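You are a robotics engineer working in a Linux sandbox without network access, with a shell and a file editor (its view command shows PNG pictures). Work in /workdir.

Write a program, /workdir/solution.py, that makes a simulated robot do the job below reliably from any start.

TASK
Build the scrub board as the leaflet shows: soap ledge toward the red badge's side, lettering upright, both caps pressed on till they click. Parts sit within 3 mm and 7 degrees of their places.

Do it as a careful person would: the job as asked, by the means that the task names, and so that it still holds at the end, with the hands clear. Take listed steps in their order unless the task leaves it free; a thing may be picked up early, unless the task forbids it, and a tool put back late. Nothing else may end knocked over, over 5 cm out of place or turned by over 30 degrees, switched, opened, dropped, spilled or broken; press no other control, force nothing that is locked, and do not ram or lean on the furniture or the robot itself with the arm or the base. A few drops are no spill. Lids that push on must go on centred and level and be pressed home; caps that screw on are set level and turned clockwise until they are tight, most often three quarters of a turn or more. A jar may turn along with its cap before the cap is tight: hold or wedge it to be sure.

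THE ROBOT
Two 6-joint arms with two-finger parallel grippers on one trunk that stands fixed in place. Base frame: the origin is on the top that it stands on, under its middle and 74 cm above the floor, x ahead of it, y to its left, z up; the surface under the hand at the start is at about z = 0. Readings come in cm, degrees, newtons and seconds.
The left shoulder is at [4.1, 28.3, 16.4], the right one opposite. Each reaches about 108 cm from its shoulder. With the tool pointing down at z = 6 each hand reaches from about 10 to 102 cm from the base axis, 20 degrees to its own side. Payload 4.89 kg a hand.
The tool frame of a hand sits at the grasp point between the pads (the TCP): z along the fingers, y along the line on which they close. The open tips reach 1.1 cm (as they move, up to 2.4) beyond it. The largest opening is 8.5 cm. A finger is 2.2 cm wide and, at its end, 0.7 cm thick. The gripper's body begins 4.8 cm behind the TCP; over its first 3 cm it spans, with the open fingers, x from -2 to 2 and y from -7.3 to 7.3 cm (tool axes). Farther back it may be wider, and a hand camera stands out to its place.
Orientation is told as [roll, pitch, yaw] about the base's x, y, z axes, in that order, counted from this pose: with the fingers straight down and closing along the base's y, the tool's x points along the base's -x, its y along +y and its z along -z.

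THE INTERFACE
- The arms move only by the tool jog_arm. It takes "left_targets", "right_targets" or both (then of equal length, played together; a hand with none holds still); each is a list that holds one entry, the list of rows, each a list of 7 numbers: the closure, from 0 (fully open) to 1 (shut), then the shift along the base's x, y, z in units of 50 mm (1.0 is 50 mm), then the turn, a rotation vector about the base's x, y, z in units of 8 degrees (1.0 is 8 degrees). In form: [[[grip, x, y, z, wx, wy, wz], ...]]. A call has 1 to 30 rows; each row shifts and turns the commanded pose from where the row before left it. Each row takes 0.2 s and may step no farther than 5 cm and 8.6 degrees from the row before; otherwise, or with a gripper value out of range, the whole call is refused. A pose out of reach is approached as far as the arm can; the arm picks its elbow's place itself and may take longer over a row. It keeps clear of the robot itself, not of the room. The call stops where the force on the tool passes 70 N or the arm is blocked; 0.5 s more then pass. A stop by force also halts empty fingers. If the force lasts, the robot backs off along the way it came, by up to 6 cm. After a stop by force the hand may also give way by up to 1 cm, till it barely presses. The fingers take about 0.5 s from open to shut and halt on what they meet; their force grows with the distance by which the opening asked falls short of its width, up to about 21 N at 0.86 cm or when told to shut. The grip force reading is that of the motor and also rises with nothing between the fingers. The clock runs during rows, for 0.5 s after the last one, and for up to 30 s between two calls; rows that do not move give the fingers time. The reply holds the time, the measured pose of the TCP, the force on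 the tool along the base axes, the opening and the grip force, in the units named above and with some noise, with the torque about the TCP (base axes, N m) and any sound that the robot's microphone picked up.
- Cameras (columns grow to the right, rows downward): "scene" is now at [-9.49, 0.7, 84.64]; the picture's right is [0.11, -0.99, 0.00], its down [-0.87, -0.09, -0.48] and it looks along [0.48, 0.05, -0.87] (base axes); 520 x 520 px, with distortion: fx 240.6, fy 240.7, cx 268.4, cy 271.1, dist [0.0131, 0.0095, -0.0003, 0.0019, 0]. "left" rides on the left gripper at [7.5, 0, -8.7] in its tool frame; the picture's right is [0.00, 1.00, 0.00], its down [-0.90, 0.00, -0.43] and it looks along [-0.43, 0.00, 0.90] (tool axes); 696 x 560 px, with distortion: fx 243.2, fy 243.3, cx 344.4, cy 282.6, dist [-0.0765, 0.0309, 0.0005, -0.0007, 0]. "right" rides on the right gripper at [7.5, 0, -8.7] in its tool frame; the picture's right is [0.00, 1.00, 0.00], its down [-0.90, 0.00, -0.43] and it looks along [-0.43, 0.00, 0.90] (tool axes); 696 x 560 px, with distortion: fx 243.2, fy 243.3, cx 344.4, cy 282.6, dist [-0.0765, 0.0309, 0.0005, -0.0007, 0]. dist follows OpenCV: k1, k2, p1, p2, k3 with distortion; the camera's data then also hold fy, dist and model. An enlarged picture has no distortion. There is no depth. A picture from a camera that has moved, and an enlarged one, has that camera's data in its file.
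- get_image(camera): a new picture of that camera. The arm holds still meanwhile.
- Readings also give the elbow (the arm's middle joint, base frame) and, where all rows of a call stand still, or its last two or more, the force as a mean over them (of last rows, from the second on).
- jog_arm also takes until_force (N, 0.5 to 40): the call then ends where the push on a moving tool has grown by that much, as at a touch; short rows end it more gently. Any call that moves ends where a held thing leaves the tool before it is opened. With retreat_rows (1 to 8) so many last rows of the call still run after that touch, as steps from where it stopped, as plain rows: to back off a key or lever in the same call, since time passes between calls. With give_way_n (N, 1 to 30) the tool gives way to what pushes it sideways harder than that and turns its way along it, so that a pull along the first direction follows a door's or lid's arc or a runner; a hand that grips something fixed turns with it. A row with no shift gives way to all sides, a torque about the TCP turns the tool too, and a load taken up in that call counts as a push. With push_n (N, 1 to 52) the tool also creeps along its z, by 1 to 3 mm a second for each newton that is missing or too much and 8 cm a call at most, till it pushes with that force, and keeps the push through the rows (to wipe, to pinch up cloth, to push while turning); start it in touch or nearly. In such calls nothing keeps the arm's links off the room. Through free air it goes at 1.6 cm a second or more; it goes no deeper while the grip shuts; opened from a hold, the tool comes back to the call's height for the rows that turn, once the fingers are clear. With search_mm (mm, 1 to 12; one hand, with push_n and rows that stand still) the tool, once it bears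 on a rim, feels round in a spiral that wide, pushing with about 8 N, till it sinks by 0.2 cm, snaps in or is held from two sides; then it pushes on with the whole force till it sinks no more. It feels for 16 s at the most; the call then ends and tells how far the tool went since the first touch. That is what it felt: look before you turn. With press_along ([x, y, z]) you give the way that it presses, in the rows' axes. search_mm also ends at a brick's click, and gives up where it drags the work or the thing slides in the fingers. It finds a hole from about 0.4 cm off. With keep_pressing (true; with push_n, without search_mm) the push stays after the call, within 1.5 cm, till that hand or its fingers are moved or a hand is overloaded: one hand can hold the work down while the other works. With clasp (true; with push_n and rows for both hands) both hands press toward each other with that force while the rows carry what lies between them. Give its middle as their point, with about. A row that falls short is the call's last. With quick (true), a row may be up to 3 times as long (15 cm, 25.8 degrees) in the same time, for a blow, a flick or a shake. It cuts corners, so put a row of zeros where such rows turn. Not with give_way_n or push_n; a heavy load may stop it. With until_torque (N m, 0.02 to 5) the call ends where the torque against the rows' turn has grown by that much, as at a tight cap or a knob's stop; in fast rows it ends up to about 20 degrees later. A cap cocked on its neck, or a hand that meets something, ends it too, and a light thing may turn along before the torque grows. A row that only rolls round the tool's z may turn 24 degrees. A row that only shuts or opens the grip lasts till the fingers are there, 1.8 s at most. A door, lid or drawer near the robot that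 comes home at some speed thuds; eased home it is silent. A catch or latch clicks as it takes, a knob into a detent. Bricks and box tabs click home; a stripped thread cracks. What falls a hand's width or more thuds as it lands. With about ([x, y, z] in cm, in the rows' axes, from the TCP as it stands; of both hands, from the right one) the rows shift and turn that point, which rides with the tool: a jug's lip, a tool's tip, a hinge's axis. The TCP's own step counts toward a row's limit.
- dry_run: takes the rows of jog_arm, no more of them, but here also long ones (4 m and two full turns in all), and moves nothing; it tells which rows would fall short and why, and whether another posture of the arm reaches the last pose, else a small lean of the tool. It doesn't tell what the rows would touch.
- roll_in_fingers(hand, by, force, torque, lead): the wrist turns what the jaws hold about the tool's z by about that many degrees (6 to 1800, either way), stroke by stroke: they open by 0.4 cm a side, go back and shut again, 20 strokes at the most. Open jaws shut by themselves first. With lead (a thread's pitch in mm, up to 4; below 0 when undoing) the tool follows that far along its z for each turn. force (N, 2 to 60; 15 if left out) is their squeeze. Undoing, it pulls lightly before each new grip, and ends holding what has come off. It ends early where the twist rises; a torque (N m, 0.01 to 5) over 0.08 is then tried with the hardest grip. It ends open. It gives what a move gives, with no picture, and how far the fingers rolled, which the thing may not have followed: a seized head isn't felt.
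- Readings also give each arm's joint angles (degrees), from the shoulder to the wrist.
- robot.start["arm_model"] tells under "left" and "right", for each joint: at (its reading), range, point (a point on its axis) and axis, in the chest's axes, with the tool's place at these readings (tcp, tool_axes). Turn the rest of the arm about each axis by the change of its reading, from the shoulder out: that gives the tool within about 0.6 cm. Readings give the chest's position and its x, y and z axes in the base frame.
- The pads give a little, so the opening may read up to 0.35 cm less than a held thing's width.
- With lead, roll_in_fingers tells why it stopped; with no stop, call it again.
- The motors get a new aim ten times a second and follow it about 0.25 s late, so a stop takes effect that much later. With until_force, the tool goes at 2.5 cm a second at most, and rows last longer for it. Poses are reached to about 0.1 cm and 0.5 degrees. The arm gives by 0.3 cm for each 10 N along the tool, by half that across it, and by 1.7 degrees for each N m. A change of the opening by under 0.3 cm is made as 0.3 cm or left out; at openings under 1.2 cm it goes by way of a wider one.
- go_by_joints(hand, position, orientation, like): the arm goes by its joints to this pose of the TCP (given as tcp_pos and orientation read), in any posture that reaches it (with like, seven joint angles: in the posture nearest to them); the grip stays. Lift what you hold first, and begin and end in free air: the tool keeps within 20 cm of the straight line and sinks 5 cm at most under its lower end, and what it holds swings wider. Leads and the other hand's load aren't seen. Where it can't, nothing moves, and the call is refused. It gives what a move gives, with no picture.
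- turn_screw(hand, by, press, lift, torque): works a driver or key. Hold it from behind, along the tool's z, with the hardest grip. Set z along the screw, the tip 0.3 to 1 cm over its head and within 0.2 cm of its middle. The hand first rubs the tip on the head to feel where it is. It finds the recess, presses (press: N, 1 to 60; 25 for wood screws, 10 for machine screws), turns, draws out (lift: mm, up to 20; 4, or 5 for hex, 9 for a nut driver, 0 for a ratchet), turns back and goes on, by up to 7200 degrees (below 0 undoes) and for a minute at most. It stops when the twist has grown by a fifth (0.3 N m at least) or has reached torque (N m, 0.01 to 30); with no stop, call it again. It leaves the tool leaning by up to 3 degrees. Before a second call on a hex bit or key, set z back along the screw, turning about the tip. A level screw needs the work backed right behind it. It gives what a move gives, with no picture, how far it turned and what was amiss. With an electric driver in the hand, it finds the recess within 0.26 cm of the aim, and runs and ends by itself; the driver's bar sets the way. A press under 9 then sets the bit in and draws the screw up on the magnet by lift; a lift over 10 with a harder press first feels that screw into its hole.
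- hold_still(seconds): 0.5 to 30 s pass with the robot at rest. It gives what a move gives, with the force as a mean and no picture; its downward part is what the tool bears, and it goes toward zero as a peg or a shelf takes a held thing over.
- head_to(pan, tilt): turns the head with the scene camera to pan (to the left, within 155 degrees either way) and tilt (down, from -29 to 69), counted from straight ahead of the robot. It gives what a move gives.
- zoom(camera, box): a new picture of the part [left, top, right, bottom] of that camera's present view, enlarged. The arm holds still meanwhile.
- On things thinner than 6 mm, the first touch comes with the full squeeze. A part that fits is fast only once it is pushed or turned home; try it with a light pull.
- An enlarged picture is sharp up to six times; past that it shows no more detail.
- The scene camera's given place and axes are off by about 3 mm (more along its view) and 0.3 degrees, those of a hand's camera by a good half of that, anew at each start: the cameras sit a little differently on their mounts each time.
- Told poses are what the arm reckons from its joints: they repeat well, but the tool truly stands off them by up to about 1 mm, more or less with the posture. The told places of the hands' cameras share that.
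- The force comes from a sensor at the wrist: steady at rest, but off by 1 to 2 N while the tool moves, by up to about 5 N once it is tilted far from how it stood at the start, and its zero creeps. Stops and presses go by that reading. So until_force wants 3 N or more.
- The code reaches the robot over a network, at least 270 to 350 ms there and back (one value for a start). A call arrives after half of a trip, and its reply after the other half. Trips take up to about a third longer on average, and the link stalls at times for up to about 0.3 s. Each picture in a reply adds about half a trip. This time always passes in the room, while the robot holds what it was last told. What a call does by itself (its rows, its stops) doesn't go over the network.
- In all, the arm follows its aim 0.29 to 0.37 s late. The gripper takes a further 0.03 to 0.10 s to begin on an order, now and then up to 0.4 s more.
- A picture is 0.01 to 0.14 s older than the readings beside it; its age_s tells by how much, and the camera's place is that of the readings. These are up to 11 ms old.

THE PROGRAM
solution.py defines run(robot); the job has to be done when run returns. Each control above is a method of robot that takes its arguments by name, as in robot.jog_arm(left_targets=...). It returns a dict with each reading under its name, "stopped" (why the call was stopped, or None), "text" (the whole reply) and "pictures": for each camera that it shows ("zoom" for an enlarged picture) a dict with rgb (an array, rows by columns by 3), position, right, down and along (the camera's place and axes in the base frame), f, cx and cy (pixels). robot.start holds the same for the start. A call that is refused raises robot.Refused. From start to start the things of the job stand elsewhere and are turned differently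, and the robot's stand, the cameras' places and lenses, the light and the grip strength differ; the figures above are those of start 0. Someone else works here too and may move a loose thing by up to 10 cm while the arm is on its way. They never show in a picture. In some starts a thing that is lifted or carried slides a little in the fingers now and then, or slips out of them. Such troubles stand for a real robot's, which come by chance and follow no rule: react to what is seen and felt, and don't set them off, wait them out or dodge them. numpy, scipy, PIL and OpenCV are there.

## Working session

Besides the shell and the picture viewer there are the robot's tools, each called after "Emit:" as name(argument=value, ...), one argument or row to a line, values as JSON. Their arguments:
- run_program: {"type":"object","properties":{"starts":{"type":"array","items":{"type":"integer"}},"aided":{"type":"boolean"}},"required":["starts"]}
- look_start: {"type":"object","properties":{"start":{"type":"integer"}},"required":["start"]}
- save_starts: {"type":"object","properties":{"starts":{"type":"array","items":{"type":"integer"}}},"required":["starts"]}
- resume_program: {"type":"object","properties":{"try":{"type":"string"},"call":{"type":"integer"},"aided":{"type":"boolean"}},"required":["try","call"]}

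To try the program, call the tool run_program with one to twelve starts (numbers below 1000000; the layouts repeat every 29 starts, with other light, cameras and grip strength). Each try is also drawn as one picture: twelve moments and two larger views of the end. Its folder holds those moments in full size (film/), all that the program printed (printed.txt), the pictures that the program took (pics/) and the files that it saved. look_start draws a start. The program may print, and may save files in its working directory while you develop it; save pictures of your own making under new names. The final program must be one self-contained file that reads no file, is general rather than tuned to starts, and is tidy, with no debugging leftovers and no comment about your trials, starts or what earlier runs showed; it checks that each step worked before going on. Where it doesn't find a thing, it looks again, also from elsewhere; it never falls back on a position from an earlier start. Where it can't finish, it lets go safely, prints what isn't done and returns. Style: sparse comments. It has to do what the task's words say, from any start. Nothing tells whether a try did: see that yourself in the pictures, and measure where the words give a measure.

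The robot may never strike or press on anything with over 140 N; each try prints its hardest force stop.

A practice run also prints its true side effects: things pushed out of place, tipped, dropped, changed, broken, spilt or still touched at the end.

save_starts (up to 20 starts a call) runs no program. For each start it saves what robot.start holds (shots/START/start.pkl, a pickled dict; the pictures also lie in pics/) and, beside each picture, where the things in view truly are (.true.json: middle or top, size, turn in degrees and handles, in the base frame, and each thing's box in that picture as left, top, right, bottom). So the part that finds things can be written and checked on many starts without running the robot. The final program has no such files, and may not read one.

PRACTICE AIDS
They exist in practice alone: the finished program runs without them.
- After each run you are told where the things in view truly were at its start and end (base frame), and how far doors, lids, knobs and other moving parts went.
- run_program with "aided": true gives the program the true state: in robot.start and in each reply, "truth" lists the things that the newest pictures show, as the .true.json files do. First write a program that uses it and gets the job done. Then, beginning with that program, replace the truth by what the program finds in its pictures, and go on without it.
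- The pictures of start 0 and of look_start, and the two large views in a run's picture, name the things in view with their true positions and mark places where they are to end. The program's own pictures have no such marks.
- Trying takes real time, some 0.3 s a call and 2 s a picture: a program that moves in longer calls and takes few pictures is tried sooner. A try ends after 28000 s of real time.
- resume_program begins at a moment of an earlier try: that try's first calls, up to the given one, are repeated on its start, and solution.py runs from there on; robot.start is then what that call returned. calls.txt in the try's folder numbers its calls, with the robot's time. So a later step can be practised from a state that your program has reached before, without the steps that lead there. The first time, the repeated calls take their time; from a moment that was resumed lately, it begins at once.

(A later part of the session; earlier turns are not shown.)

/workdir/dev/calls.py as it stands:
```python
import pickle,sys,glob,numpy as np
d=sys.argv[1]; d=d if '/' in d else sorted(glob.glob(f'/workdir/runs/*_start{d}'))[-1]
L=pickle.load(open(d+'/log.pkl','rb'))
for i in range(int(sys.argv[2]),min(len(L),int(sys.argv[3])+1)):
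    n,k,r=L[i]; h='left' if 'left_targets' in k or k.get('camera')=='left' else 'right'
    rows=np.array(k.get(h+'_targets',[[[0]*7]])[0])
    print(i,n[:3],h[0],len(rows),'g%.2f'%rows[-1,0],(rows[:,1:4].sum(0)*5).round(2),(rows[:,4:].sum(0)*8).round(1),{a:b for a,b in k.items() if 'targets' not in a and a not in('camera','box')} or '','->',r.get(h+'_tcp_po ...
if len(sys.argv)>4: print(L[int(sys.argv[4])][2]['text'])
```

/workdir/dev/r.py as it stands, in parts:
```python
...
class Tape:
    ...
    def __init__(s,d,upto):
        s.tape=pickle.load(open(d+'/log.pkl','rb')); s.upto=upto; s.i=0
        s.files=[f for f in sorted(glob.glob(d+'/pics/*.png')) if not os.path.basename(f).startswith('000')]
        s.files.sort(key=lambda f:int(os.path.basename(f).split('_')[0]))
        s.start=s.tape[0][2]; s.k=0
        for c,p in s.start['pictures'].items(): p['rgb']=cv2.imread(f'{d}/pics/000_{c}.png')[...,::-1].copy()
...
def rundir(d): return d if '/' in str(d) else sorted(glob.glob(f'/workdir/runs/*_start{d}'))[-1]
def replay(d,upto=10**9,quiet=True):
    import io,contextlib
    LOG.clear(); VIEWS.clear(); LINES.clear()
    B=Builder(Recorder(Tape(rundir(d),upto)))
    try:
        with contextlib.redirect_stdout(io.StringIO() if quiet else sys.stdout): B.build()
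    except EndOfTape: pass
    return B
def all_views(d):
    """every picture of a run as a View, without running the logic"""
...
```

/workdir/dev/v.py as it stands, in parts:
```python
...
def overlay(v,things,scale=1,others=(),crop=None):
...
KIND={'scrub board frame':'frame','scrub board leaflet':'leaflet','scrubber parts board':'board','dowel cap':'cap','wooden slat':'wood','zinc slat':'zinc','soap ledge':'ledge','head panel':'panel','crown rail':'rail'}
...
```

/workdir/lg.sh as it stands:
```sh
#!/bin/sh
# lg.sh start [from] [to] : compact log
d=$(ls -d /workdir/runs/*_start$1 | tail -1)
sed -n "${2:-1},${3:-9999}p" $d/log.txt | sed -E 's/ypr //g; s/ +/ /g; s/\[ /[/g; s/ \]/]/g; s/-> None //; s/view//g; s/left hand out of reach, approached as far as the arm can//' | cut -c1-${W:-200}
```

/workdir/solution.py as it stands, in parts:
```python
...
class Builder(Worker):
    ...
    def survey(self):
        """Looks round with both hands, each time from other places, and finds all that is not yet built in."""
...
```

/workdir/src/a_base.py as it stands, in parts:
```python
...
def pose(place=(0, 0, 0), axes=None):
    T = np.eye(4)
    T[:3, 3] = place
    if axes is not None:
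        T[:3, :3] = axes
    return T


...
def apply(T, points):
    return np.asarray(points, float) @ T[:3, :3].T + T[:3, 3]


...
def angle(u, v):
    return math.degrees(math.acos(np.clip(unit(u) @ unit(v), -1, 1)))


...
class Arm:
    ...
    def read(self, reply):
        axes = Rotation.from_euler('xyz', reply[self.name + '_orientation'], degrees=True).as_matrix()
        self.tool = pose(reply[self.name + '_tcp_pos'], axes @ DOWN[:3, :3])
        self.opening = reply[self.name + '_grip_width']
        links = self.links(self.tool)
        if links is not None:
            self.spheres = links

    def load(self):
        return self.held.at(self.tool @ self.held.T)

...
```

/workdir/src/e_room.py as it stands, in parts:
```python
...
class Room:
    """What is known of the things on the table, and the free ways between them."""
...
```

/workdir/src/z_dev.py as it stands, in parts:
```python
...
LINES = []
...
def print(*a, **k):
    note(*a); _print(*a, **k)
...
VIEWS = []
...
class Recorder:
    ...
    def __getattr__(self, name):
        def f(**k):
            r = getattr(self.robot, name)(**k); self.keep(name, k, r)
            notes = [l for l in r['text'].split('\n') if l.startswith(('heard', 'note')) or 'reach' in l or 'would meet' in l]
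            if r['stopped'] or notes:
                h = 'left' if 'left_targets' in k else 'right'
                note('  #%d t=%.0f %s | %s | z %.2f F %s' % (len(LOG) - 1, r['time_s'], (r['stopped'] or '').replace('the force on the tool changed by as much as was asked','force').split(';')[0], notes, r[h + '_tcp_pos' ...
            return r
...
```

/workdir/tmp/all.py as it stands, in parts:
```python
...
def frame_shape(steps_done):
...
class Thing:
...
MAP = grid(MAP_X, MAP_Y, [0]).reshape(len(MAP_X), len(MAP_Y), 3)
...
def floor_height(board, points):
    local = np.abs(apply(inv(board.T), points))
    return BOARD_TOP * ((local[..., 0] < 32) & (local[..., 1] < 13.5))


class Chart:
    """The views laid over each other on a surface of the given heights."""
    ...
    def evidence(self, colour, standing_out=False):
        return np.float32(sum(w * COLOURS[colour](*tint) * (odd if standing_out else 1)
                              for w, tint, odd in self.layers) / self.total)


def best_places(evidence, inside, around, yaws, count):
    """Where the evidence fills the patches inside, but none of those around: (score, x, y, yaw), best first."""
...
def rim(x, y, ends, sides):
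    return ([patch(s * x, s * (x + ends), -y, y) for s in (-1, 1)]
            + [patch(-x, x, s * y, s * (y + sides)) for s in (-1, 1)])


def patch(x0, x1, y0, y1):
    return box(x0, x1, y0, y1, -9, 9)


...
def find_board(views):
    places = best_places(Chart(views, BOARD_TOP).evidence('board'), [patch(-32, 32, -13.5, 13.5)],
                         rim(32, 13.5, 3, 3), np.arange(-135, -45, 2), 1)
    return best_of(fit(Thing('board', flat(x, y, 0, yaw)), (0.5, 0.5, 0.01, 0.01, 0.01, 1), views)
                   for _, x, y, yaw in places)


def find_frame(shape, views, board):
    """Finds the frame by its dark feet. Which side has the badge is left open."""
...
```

```bash
cd /workdir && W=170 ./lg.sh 2 | awk '/is_seated \[6/{f=1} f' | head -22; echo; W=190 ./lg.sh 28 | awk '/is_seated \[4/{f=1} f' | grep -v "^ [a-z]" | head -30;  python3 dev/calls.py 28 222 236 | cut -c1-200
```

```text
 #203 is_seated [6, [left]] -> True 
 #208 inspect [ledge 0.84 (46.60 -14.14 1.52|-89.9 0.1 0.7)] -> [ledge 0.72 (46.66 -14.07 1.60|-90.0 0.1 0.2), [84, 85]] 
Step 8: no ledge can be picked up.
 #242 survey [] 
 board 0.76 (37.07 8.15 0.01|-90.1 0.0 0.0)
 frame 0.75 (37.11 8.09 0.92|-90.0 0.1 0.0)
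 leaflet 0.92 (54.49 -21.41 0.45|-90.9 -0.1 -30.0)
 cap 0.95 (31.75 5.25 1.50|0.0 0.0 0.0)
 cap 0.95 (31.75 11.25 1.50|0.0 0.0 0.0)
 ledge 0.86 (46.59 -14.15 1.47|-90.0 -0.0 0.5)
 rail 0.31 (48.76 -13.56 1.62|88.5 -0.0 -0.0)
 panel 0.73 (46.53 35.00 3.10|147.6 -0.0 -0.1)
 doubted [rail 0.26 (25.83 15.70 2.37|100.4 -0.0 90.0)]
 #246 inspect [ledge 0.86 (46.59 -14.15 1.47|-90.0 -0.0 0.5)] -> [ledge 0.75 (46.62 -14.07 1.54|-90.0 0.0 0.2), [102, 103]] 
Step 8: no ledge can be picked up.
 #280 survey [] 
 board 0.76 (37.07 8.15 0.01|-90.1 0.0 0.0)
 frame 0.75 (37.13 8.10 0.94|-90.0 0.1 0.1)
 leaflet 0.92 (54.49 -21.41 0.45|-90.9 -0.1 -30.0)
 cap 0.93 (31.75 11.25 1.50|0.0 0.0 0.0)
 cap 0.91 (31.75 5.25 1.50|0.0 0.0 0.0)
 ledge 0.80 (46.62 -14.11 1.52|-89.8 -0.1 1.2)

 #157 is_seated [4, [right]] -> True 
 #162 inspect [wood 0.66 (31.76 25.25 1.87|90.1 0.0 -0.1)] -> [wood 0.72 (31.79 25.28 1.91|90.0 -0.0 -0.1), [64, 65]] 
 #167 take [left, wood 0.72 (31.79 25.28 1.91|90.0 -0.0 -0.1), G[(-2.30 0.00 1.95|-0.0 0.0 180.0) w1.3 c0.0], 3.30, [64, 65]] open 1.32
 #171 hold [67, 68] wood 0.66 (2.19 0.02 1.68|-0.2 0.3 179.9) F 0.75 (37.15 3.03 0.93|-90.0 0.0 0.1)
 #174 hold [69, 70] wood 0.64 (2.21 0.04 1.66|-0.1 -2.5 179.9) F 0.74 (37.16 3.03 0.94|-90.1 0.1 0.0)
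 #177 hold [71, 72] wood 0.69 (2.18 0.04 1.55|-0.2 -0.9 179.9) F 0.74 (37.16 3.03 0.94|-90.1 0.1 0.0)
 #177 t=439 stopped in row 19 (left hand): force | [] | z 17.52 F [-0.5, -0.2, 1.0]
 #178 t=440 stopped in row 2 (left hand): force | [] | z 17.43 F [0.8, -0.5, 2.7]
 #179 lower [left, (0.00 0.00 14.50|180.0 0.0 0.0), 0.00, 10.75] -> False 
 #183 hold [73, 74] wood 0.70 (2.22 0.06 1.71|-0.1 -0.9 179.8) F 0.74 (37.18 3.06 0.95|-90.0 0.1 0.1)
 #186 hold [75, 76] wood 0.63 (2.17 0.07 1.78|-0.1 -0.5 -180.0) F 0.76 (37.18 3.07 0.96|-90.0 0.1 0.1)
 #186 t=452 stopped in row 14 (left hand): force | [] | z 27.42 F [0.2, -4.8, 0.3]
 #187 lower [left, (0.00 0.00 14.50|180.0 0.0 0.0), 0.00, 10.75] -> False 
 #191 hold [77, 78] wood 0.74 (2.16 0.02 1.67|0.0 -1.0 -180.0) F 0.73 (37.17 3.07 0.96|-90.0 0.1 0.1)
 #194 hold [79, 80] wood 0.67 (2.17 0.02 1.73|-0.0 -1.2 -180.0) F 0.75 (37.17 3.06 0.96|-90.0 0.1 0.1)
 #194 t=464 stopped in row 14 (left hand): force | [] | z 27.39 F [-0.9, -5.7, 0.9]
 #195 lower [left, (0.00 0.00 14.50|180.0 0.0 0.0), 0.00, 10.75] -> False 
 #196 plan_set_down [left] -> (59.03 27.20 2.69|-90.1 -1.2 180.0) 
 #198 t=478 stopped in row 9 (left hand): force | [] | z 2.95 F [-0.3, 0.6, 2.0]
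 #202 t=487 stopped in row 6 (left hand): the force on the tool passed its limit at 87 N (the readings are from after the stop) | [] | z 33.51 F [-3.1, 0.6, 3.2]
Step 6: the left arm was stopped: stopped in row 6 (left hand): the force on the tool passed its limit at 87 N (the readings are from after the stop); the commanded pose is now the measured 
 #236 survey [] 
 #239 t=559 stopped in row 8 (left hand): the force on the tool passed its limit at 71 N (the readings are from after the stop) | [] | z 33.91 F [-5.2, 0.6, 1.7]
Step 6: the left arm was stopped: stopped in row 8 (left hand): the force on the tool passed its limit at 71 N (the readings are from after the stop); the commanded pose is now the measured 
 #273 survey [] 
 #276 t=654 stopped in row 8 (left hand): the force on the tool passed its limit at 70 N (the readings are from after the stop) | [] | z 33.53 F [0.3, 0.3, 1.1]
Step 6: the left arm was stopped: stopped in row 8 (left hand): the force on the tool passed its limit at 70 N (the readings are from after the stop); the commanded pose is now the measured 
Not done: wood, wood, ledge, panel, rail, cap, cap
222 jog r 7 g0.00 [-0. 22.  0.] [ 0.   0.  -0.1]  -> [46.97, -8.0, 33.55] [-0.1, 0.0, 0.1] F [0.3, -1.1, 0.5] w 8.52 
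223 get r 1 g0.00 [0 0 0] [0 0 0]  -> None None F None w None 
224 jog r 7 g0.00 [-2.299e+01  0.000e+00 -2.000e-02] [ 0.   0.  -0.1]  -> [24.04, -8.06, 33.52] [0.1, 0.1, 0.0] F [0.4, -0.3, 0.5] w 8.52 
225 get r 1 g0.00 [0 0 0] [0 0 0]  -> None None F None w None 
226 jog r 7 g0.00 [ 3.980e+00 -1.797e+01 -1.000e-02] [-0.  -0.1  0. ]  -> [27.95, -25.95, 33.46] [0.3, -0.2, 0.1] F [0.3, 0.1, 0.8] w 8.52 
227 get r 1 g0.00 [0 0 0] [0 0 0]  -> None None F None w None 
228 jog r 9 g0.00 [2.802e+01 1.198e+01 2.000e-02] [-0.2  0.1 -0.1]  -> [56.03, -14.0, 33.45] [-0.2, 0.0, -0.1] F [-0.2, -0.5, 0.7] w 8.52 
229 get r 1 g0.00 [0 0 0] [0 0 0]  -> None None F None w None 
230 jog r 7 g0.00 [-2.002e+01 -2.000e+00  2.000e-02] [  0.1  -0.  -44.9]  -> [36.05, -16.06, 33.45] [-0.1, 0.1, -45.0] F [1.1, -0.3, 0.6] w 8.52 
231 get r 1 g0.00 [0 0 0] [0 0 0]  -> None None F None w None 
232 jog r 7 g0.00 [-18.02  -1.97   0.02] [ 0.  -0.1 45. ]  -> [17.94, -18.0, 33.51] [0.0, -0.2, 0.0] F [0.8, -0.2, 0.5] w 8.52 
233 get r 1 g0.00 [0 0 0] [0 0 0]  -> None None F None w None 
234 jog r 9 g0.00 [ 18.03 -22.    -0.  ] [-0.   0.1 45. ]  -> [35.97, -39.97, 33.5] [0.1, 0.1, 44.9] F [0.3, 0.0, 0.4] w 8.52 
235 get r 1 g0.00 [0 0 0] [0 0 0]  -> None None F None w None 
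236 jog r 6 g0.00 [ 2.02 -5.02  0.  ] [ -0.   -0.1 -44.9]  -> [38.04, -45.04, 33.51] [0.4, 0.0, 0.0] F [0.3, 0.0, 0.6] w 8.52 
```

View /workdir/runs/016_start28/film.png

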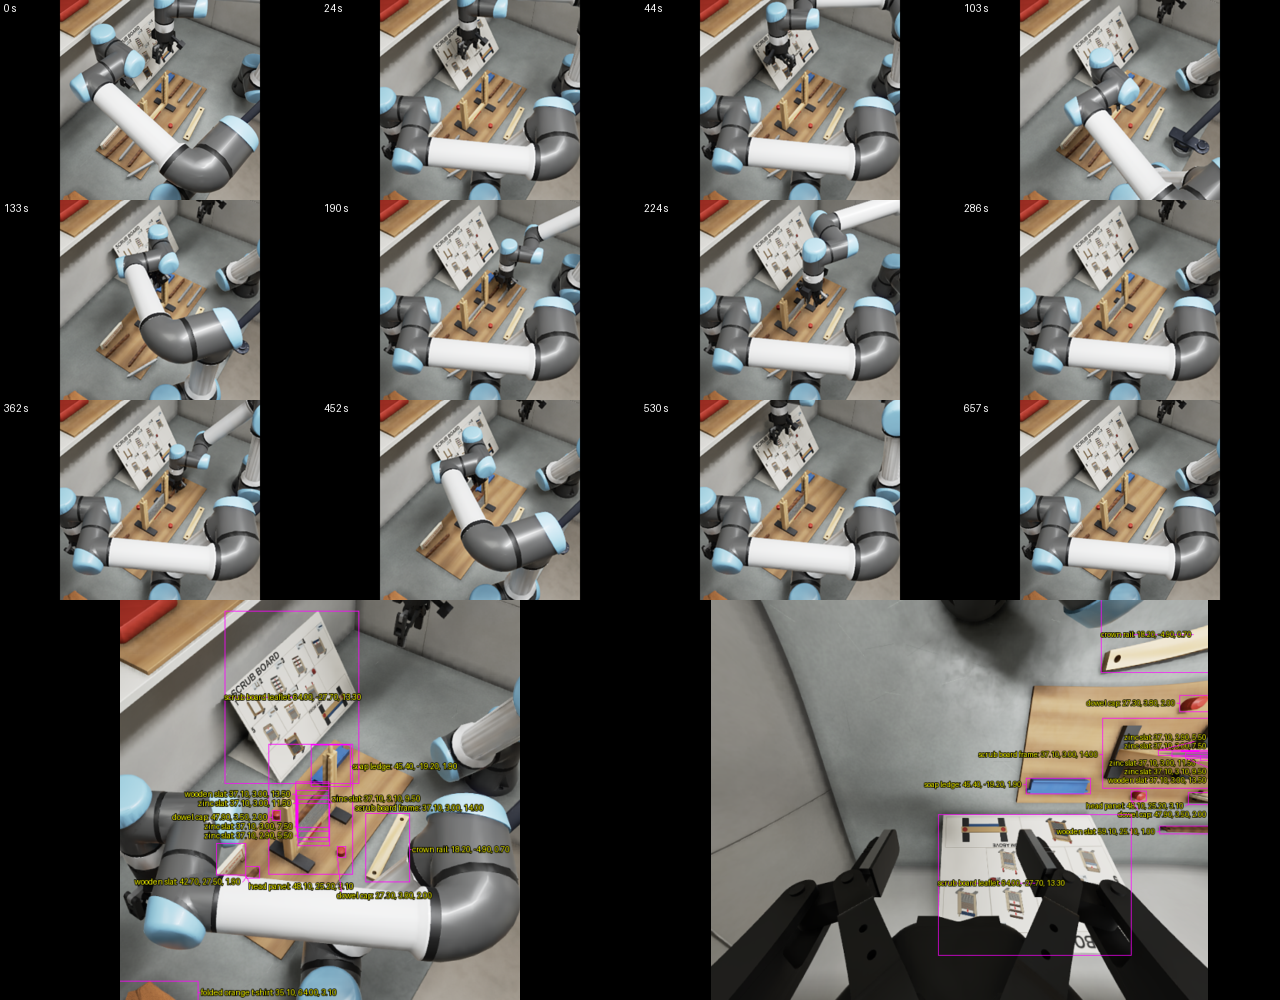

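```bash
cd /workdir && sed -i 's/^L=pickle/np.set_printoptions(suppress=True)\nL=pickle/' dev/calls.py; python3 dev/calls.py 28 201 202 | cut -c1-170; python3 dev/calls.py 28 239 239 | cut -c1-170; python3 dev/calls.py 28 175 178 | cut -c1-170;  python3 dev/calls.py 28 185 186 | cut -c1-170; python3 - <<'E'
import json,glob,numpy as np,collections
d=collections.defaultdict(set)
for s in range(29):
    th={}
    for f in glob.glob(f'/workdir/shots/{s}/pics/000_*.true.json')+glob.glob(f'/workdir/shots/{s+29}/pics/000_*.true.json'):
        for t in json.load(open(f))['things']: th[t['name']]=t
    b=th.get('scrubber parts board')
    if not b: continue
    for n,t in th.items():
        if n not in('zinc slat','wooden slat','soap ledge','head panel','crown rail','dowel cap','scrub board frame','scrub board leaflet'):
            d[n].add((s,*np.round(t['centre'][:2]).astype(int).tolist(),round(b['centre'][0]),round(b['centre'][1]),tuple(t['size'])))
for n,v in d.items():
    v=sorted(v); print(n,v[0][-1],[x[:5] for x in v][:29 if n=='filter board' else 3])
E
```

```text
201 jog l 11 g0.66 [ 0.    0.   26.55] [0. 0. 0.]  -> [59.03, 27.41, 33.44] [0.2, 1.7, 90.1] F [-0.5, 0.0, 0.2] w 2.92 
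202 jog l 6 g0.66 [12.97  5.22  0.  ] [ 1.6 -0.3 -0.1]  -> [68.94, 31.37, 33.51] [-3.8, 0.1, 89.4] F [-3.1, 0.6, 3.2] w 2.44 stopped in row 6 (left hand): the force on th
239 jog l 9 g0.00 [26.02  0.12  0.04] [-0.1  0.1  0. ]  -> [69.29, 19.08, 33.91] [0.9, -0.1, -43.6] F [-5.2, 0.6, 1.7] w 7.84 stopped in row 8 (left hand): the force on t
175 get l 1 g0.00 [0 0 0] [0 0 0]  -> None None F None w None 
176 zoo r 1 g0.00 [0 0 0] [0 0 0]  -> None None F None w None 
177 jog l 19 g1.00 [ 0.01  0.08 -9.  ] [-1.6  0.  -0. ] {'until_force': 4} -> [37.12, 0.71, 17.52] [0.0, 1.0, -90.3] F [-0.5, -0.2, 1.0] w 1.28 stopped in row 19 (left ha
178 jog l 2 g1.00 [-0.02  0.1  -0.67] [-0.   0.1  0.1] {'until_force': 7} -> [37.11, 0.75, 17.43] [0.0, 0.9, -90.3] F [0.8, -0.5, 2.7] w 1.28 stopped in row 2 (left hand)
185 zoo r 1 g0.00 [0 0 0] [0 0 0]  -> None None F None w None 
186 jog l 19 g1.00 [-0.02  0.04 -1.81] [-0.4 -0.2 -0.1] {'until_force': 5} -> [37.03, 1.05, 27.42] [-0.1, -4.1, -90.1] F [0.2, -4.8, 0.3] w 1.28 stopped in row 14 (left h
scrap tray (13.0, 13.0, 3.0) [(0, 60, 20, 37, 3), (3, 60, 20, 37, 3), (4, 60, 20, 37, 3)]
filter board (62.0, 27.0, 0.9) [(0, 60, -2, 37, 3), (1, 60, 8, 37, 13), (2, 60, 3, 37, 8), (3, 60, -2, 37, 3), (4, 60, -2, 37, 3), (5, 55, -2, 31, 4), (6, 55, -2, 32, 3), (7, 60, -2, 37, 3), (8, 60, -2, 37, 3), (16, 60, -2, 38, 3), (17, 60, -2, 37, 3), (25, 60, -2, 37, 3), (28, 60, -2, 37, 3)]
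filter head (15.0, 11.0, 16.5) [(0, 60, -2, 37, 3), (2, 60, 3, 37, 8), (5, 55, -2, 31, 4)]
scrubber parts board (64.0, 27.0, 1.7) [(0, 37, 3, 37, 3), (1, 37, 13, 37, 13), (2, 37, 8, 37, 8)]
black peg (2.2, 7.4, 1.6) [(3, 61, 59, 37, 3), (6, 56, 59, 32, 3), (7, 61, 59, 37, 3)]
teal peg (2.2, 7.4, 1.6) [(6, 56, 66, 32, 3)]
clogged cartridge (4.1, 4.1, 7.8) [(8, 60, -22, 37, 3)]
```

```bash
cd /workdir && cat > dev/holds.py <<'E'
# compares the logged in-hand fits with the truth of an aided run
exec(open('/workdir/dev/r.py').read())
import re
def parse(s):
    v=[float(x) for x in re.split(r'[ |]+',s.strip('()'))]
    return pose(v[:3],Rotation.from_euler('ZYX',v[3:],degrees=True).as_matrix())
for st in sys.argv[1:]:
    d=rundir(st); L=pickle.load(open(d+'/log.pkl','rb')); R=Room(pickle.load(open('/workdir/shots/0/start.pkl','rb')))
    out=[]
    for l in open(d+'/log.txt'):
        m=re.match(r'\s*#(\d+) hold (\[.*?\]) (\w+) ([\d.]+) (\(.*?\)) F [\d.]+ (\(.*?\))',l)
        if not m: continue
        i=int(m[1]); j=max(k for k in range(i) if L[k][0]=='jog_arm'); h='left' if 'left_targets' in L[j][1] else 'right'
        arm=R.arms[h=='right']; arm.read(L[j][2]); P=Thing(m[3],arm.tool@parse(m[5])); F=parse(m[6])
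        tr=[t for k in (i-1,i-2) for t in L[k][2].get('truth',[])]
        c=[t for t in tr if KIND.get(t['name'])==m[3]]; f=[t for t in tr if KIND.get(t['name'])=='frame']
        if not c or not f: continue
        t=min(c,key=lambda t:np.linalg.norm(P.place-t['centre'])); ef=apply(F,[0,0,13.1])-f[0]['centre']
        e=(P.place-t['centre']-ef)@F[:3,:3]
        out.append('%d%s %s %.2f,%.2f,%.2f t%.0f/%d'%(i,h[0],m[3][0],*e,min(angle(P.T[:3,2],Z),angle(P.T[:3,2],-Z)),t['tilt']))
    print(st,' | '.join(out[:int(os.environ.get('N',40))]).replace('-0.','-.').replace('0.','.'))
E
python3 dev/holds.py 28 2
```

```text
28 45l z .01,.02,-.11 t2/0 | 48l z -.06,.02,-.19 t0/2 | 51l z -.10,.01,-.18 t0/2 | 71r z -.02,-.05,-.06 t1/1 | 74r z -.06,-.06,-.03 t0/0 | 77r z .02,-.04,-.06 t0/0 | 95r z -.03,-.04,-.04 t0/0 | 98r z .03,-.09,-.09 t0/0 | 101r z .00,-.01,.03 t0/0 | 120l z -.05,.01,.05 t2/1 | 123l z -.16,.01,-.01 t0/2 | 126l z -.18,.04,.01 t0/2 | 146r w -.05,-.06,.01 t0/0 | 149r w -.07,-.02,-.00 t0/0 | 152r w -.02,-.05,-.01 t0/0 | 171l w .09,-.00,.15 t0/0 | 174l w -.05,.01,.17 t3/0 | 177l w .03,-.00,.38 t2/3 | 183l w .01,-.05,.20 t0/0 | 186l w .15,-.01,.16 t1/0 | 191l w .10,-.06,.24 t1/0 | 194l w .07,.03,.21 t0/0
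2 45r z .07,-.00,-.09 t0/1 | 48r z .04,.02,-.05 t0/0 | 51r z -.03,.01,.06 t1/0 | 69r z .02,-.01,.02 t0/0 | 72r z .02,-.03,.03 t0/0 | 75r z .04,-.02,-.02 t0/0 | 94l z .03,-.03,-.02 t0/0 | 97l z .04,.05,-.02 t0/0 | 100l z .06,.00,.01 t0/0 | 118l z -.00,.03,.01 t0/0 | 121l z .06,.01,-.07 t1/0 | 124l z .04,-.03,-.05 t0/1 | 142l w .02,.06,-.02 t1/0 | 145l w .03,.02,-.03 t0/0 | 148l w .07,.05,-.04 t0/1 | 167r w -.01,.03,-.02 t0/0 | 170r w .03,-.01,.00 t0/0 | 173r w .05,.00,-.09 t0/0 | 192l w -.02,-.02,-.00 t0/1 | 195l w .06,.01,-.00 t0/0 | 198l w .06,.02,-.04 t0/0
```

```bash
cd /workdir && cat > tmp/o1.py <<'E'
exec(open('/workdir/dev/r.py').read())
t0=time.time()
B=replay(28,173)
arm=B.arms[0]; print(time.time()-t0,LINES[-2:],len(VIEWS))
ims=[overlay(v,[arm.load(),B.frame],1.3) for v in VIEWS[-2:]]
h=min(i.shape[0] for i in ims)
cv2.imwrite('tmp/o.png',np.hstack([i[:h] for i in ims])[...,::-1])
pickle.dump((VIEWS[-2:],arm.load().T,B.frame.T,arm.tool),open('tmp/o1.pkl','wb'))
E
python3 tmp/o1.py
```

```text
83.57396697998047 ['  #171 hold [view67, view68] wood 0.66 (2.19 0.02 1.68|-0.2 0.3 179.9) F 0.75 (37.15 3.03 0.93|-90.0 0.0 0.1)', '  #174 hold [view69, view70] wood 0.64 (2.21 0.04 1.66|-0.1 -2.5 179.9) F 0.74 (37.16 3.03 0.94|-90.1 0.1 0.0)'] 71
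```

View /workdir/tmp/o.png

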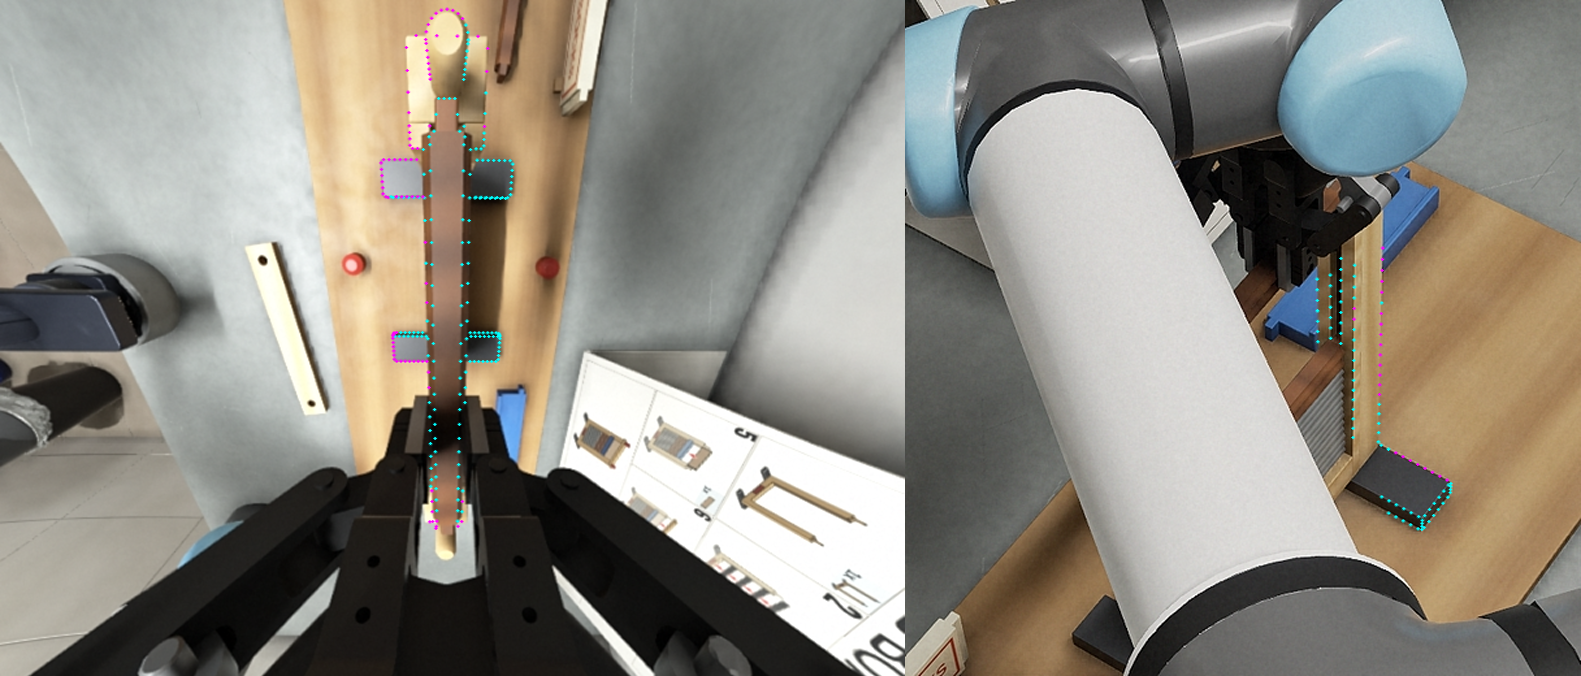

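```bash
cd /workdir && ./lg.sh 2 1 18 | cut -c1-110 | grep -E "rail|doubt|panel|frame"; cat > tmp/o2.py <<'E'
exec(open('/workdir/dev/r.py').read())
R,V=all_views(2)
ims=[V[i].rgb for i in (1,2,5,6)]
cv2.imwrite('tmp/o.png',np.vstack([np.hstack(ims[:2]),np.hstack(ims[2:])])[...,::-1])
print([a.grey for a in R.arms])
E
python3 tmp/o2.py
```

```text
 #32 study_frame [frame 0.80 (37.11 8.10 0.93|90.0 -0.1 0.0), [0, 1, 2, 3, 4, 5, 6, 7]] frame 0.00 (37.11 8.10
 frame 0.00 (37.11 8.10 0.93|-90.0 0.1 -0.0)
 rail 0.41 (48.62 -13.12 1.57|90.0 0.0 0.0)
 panel 0.68 (46.53 34.99 3.03|147.7 -0.0 -0.2)
 doubted [rail 0.37 (33.93 -13.38 1.87|89.5 -0.1 0.0), rail 0.35 (40.29 -13.10 1.50|90.1 -0.1 -0.0), rail 0.27
[array([173.99, 160.99, 138.56], dtype=float32), array([147.53, 142.84, 126.31], dtype=float32)]
```

View /workdir/tmp/o.png

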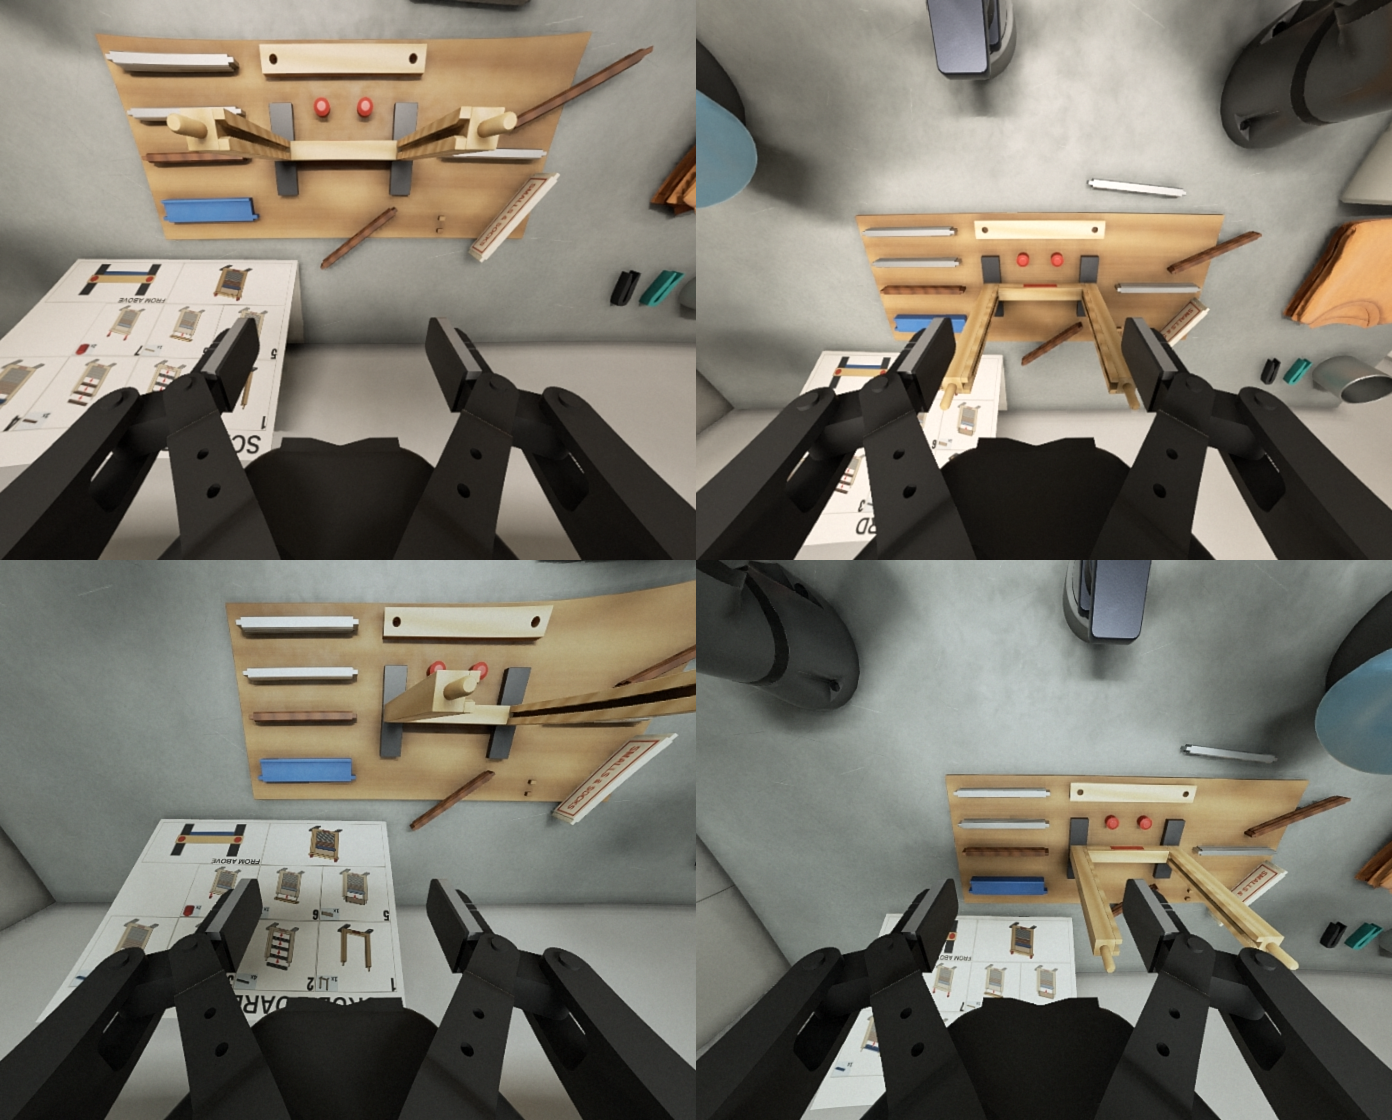

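```bash
cd /workdir && ls runs | tr '\n' ' '; ls tmp | tr '\n' ' '; cat >> tmp/o2.py <<'E'
V=V[:8]; board=find_board(V); frame=find_frame(frame_shape(0),V,board)
C=Chart(V,floor_height(board,MAP)+1.1,[frame])
e=C.evidence('rail'); e2=C.evidence('rail',True)
t=[sum(w*tint[k] for w,tint,odd in C.layers)/C.total for k in range(3)]
sl=np.s_[80:260,100:400]
ims=[e[sl],e2[sl],(t[0][sl]+0.1)*2.5,(t[1][sl]+0.1)*2,(t[2][sl]+0.5)]
ims.append(ims[0]*0)
cv2.imwrite('tmp/o.png',cv2.resize(np.uint8(np.clip(np.vstack([np.hstack(ims[:3]),np.hstack(ims[3:])]),0,1)*255),None,fx=1.5,fy=1.5))
print(best_places(e2,[patch(-10.5,10.5,-1.5,1.5)],rim(11.2,1.8,3,1),np.arange(0,180,4),8))
E
python3 tmp/o2.py
```

```text
002_start1 004_start0 005_start0 006_start0 007_start0 008_start0 009_start100 009_start101 009_start102 009_start103 009_start104 009_start105 009_start106 009_start107 009_start108 009_start109 009_start110 009_start111 010_start17 011_start17 012_start17 013_start17 013_start3 014_start17 015_start17 016_start17 016_start2 016_start22 016_start28 a.png all.py b.png bounds.pkl c.png d.png e1.py g1.py g2.py g3.py g4.py o.png o1.pkl o1.py o1.txt o2.py o2.txt p1.py p2.py p3.py p4.py probes.pkl prof q.py s100.png s101.png src_old t1.py t2.py t3.py t4.py t5.py t6.py truth13.json truth14.json truth15.json truth16.json truth17.json truth18.json truth19.json truth20.json truth21.json truth22.json truth23.json truth24.json var.png [array([173.99, 160.99, 138.56], dtype=float32), array([147.53, 142.84, 126.31], dtype=float32)]
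[(np.float32(0.36585313), np.float64(49.25), np.float64(-13.25), np.int64(88)), (np.float32(0.30063638), np.float64(41.25), np.float64(-13.75), np.int64(88)), (np.float32(0.30062526), np.float64(26.0), np.float64(4.5), np.int64(76)), (np.float32(0.25382763), np.float64(25.75), np.float64(12.5), np.int64(100)), (np.float32(0.22744581), np.float64(34.0), np.float64(-13.5), np.int64(88)), (np.float32(0.19614637), np.float64(43.5), np.float64(11.0), np.int64(84)), (np.float32(0.14989838), np.float64(29.25), np.float64(0.5), np.int64(128)), (np.float32(0.149099), np.float64(58.75), np.float64(-35.5), np.int64(88))]
```

View /workdir/tmp/o.png

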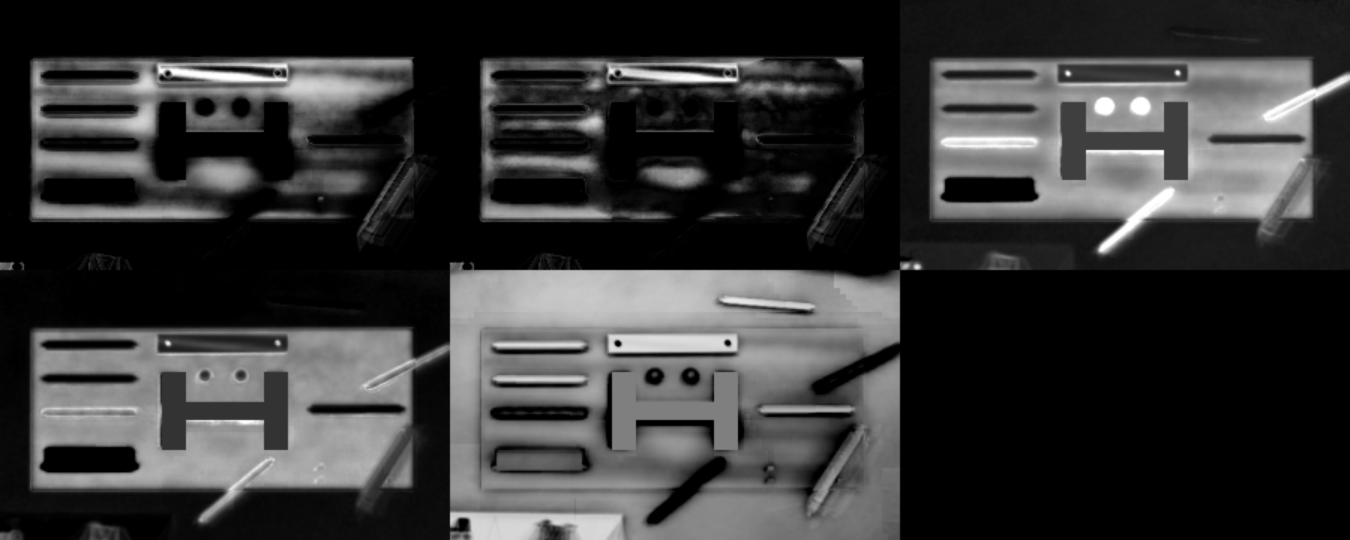

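```bash
cd /workdir && ls runs/009_start100 runs/009_start100/pics | tr '\n' ' ' | cut -c1-600; echo; cat tmp/t6.py | head -40; ls dev
```

```text
runs/009_start100: calls.txt film film.png pics printed.txt solution.py survey.pkl  runs/009_start100/pics: 000_left.json 000_left.png 000_right.json 000_right.png 000_scene.json 000_scene.png 003_right.json 003_right.png 006_right.json 006_right.png 010_left.json 010_left.png 012_left.json 012_left.png 015_left.json 015_left.png 017_left.json 017_left.png 

exec(open('dev/v.py').read())
R='runs/005_start0/'; La=FakeArm()
vs=[load(R+n,La) for n in ['G','G_0','G_1','G_2']]
t=fit('panel',flat(48.1,25.2,3.1,-90),[.3,.3,.3,1,1,1],vs); print(show(t.T),t.score)
ims=[]
for v in vs[1:]:
    P=apply(t.T,grid(np.arange(-8.5,8.5,.01),[-.6],np.arange(2.5,-2.5,-.01))).reshape(1700,500,3).transpose(1,0,2)
    im=np.uint8(sample(v.soft,v.project(P.reshape(-1,3)).reshape(500,1700,2))).copy()
    for u in range(-8,9): cv2.line(im,(850+u*100,0),(850+u*100,25),(0,255,255),1); cv2.putText(im,str(u),(853+u*100,20),0,.5,(0,255,255),1)
    for u in range(-2,3): cv2.line(im,(0,250-u*100),(25,250-u*100),(0,255,255),1)
    ims.append(im)
mont(ims[:1],1,'tmp/a.png')
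calls.py
ed.py
holds.py
lib0.py
r.py
v.py
```

```bash
cd /workdir && python3 - <<'E'
import pickle
d=pickle.load(open('runs/009_start100/survey.pkl','rb'))
def s(x,n=0):
    if isinstance(x,dict): return {k:s(v,n+1) for k,v in list(x.items())[:30]} if n<1 else list(x)[:22]
    if isinstance(x,(list,tuple)): return [len(x),[s(y,n+1) for y in x[:3]]]
    return str(x)[:30]
print(str(s(d))[:1500])
E
grep -l survey.pkl tmp/*.py dev/*.py; tail -25 runs/009_start100/solution.py
```

```text
[6, [['pic', 'tool', 'hand', 'other', 'truth'], ['pic', 'tool', 'hand', 'other', 'truth'], ['pic', 'tool', 'hand', 'other', 'truth']]]
tmp/p3.py
        return None
import pickle
def run(robot):
    arms={h:Arm(h,robot.start) for h in ('left','right')}
    def follow(a,path):
        rows=[]
        for T in path:
            rows.append([0.0,*map(float,(T-a.aim)[:3,3]/5),*map(float,rotvec(a.aim,T)/8)]); a.aim=T
        for i in range(0,len(rows),30):
            r=robot.jog_arm(**{a.name+'_targets':[rows[i:i+30]]}); a.read(r)
            if r['stopped'] or distance(a.tool,a.aim)>0.5 and i+30>=len(rows): print(r['text'])
    def go(a,T):
        p=straight(a.aim,at_height(a.aim,TRAVEL_Z)); follow(a,p+a.route(p[-1],T))
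    L,R=arms['left'],arms['right']
    out=[]
    def snap(a):
        r=robot.get_image(camera=a.name); p=r['pictures'][a.name]
        out.append(dict(pic=p,tool=a.tool,hand=a.name,other=(L if a is R else R).tool,truth=r.get('truth')))
    go(L,L.home)
    for x,y in [(47,-16),(24,-16)]:
        go(R,upright_tool(x,y,TRAVEL_Z)); snap(R)
    go(R,R.home)
    for x,y in [(47,32),(47,8),(24,8),(28,26)]:
        go(L,upright_tool(x,y,TRAVEL_Z)); snap(L)
    pickle.dump(out,open('survey.pkl','wb'))
```

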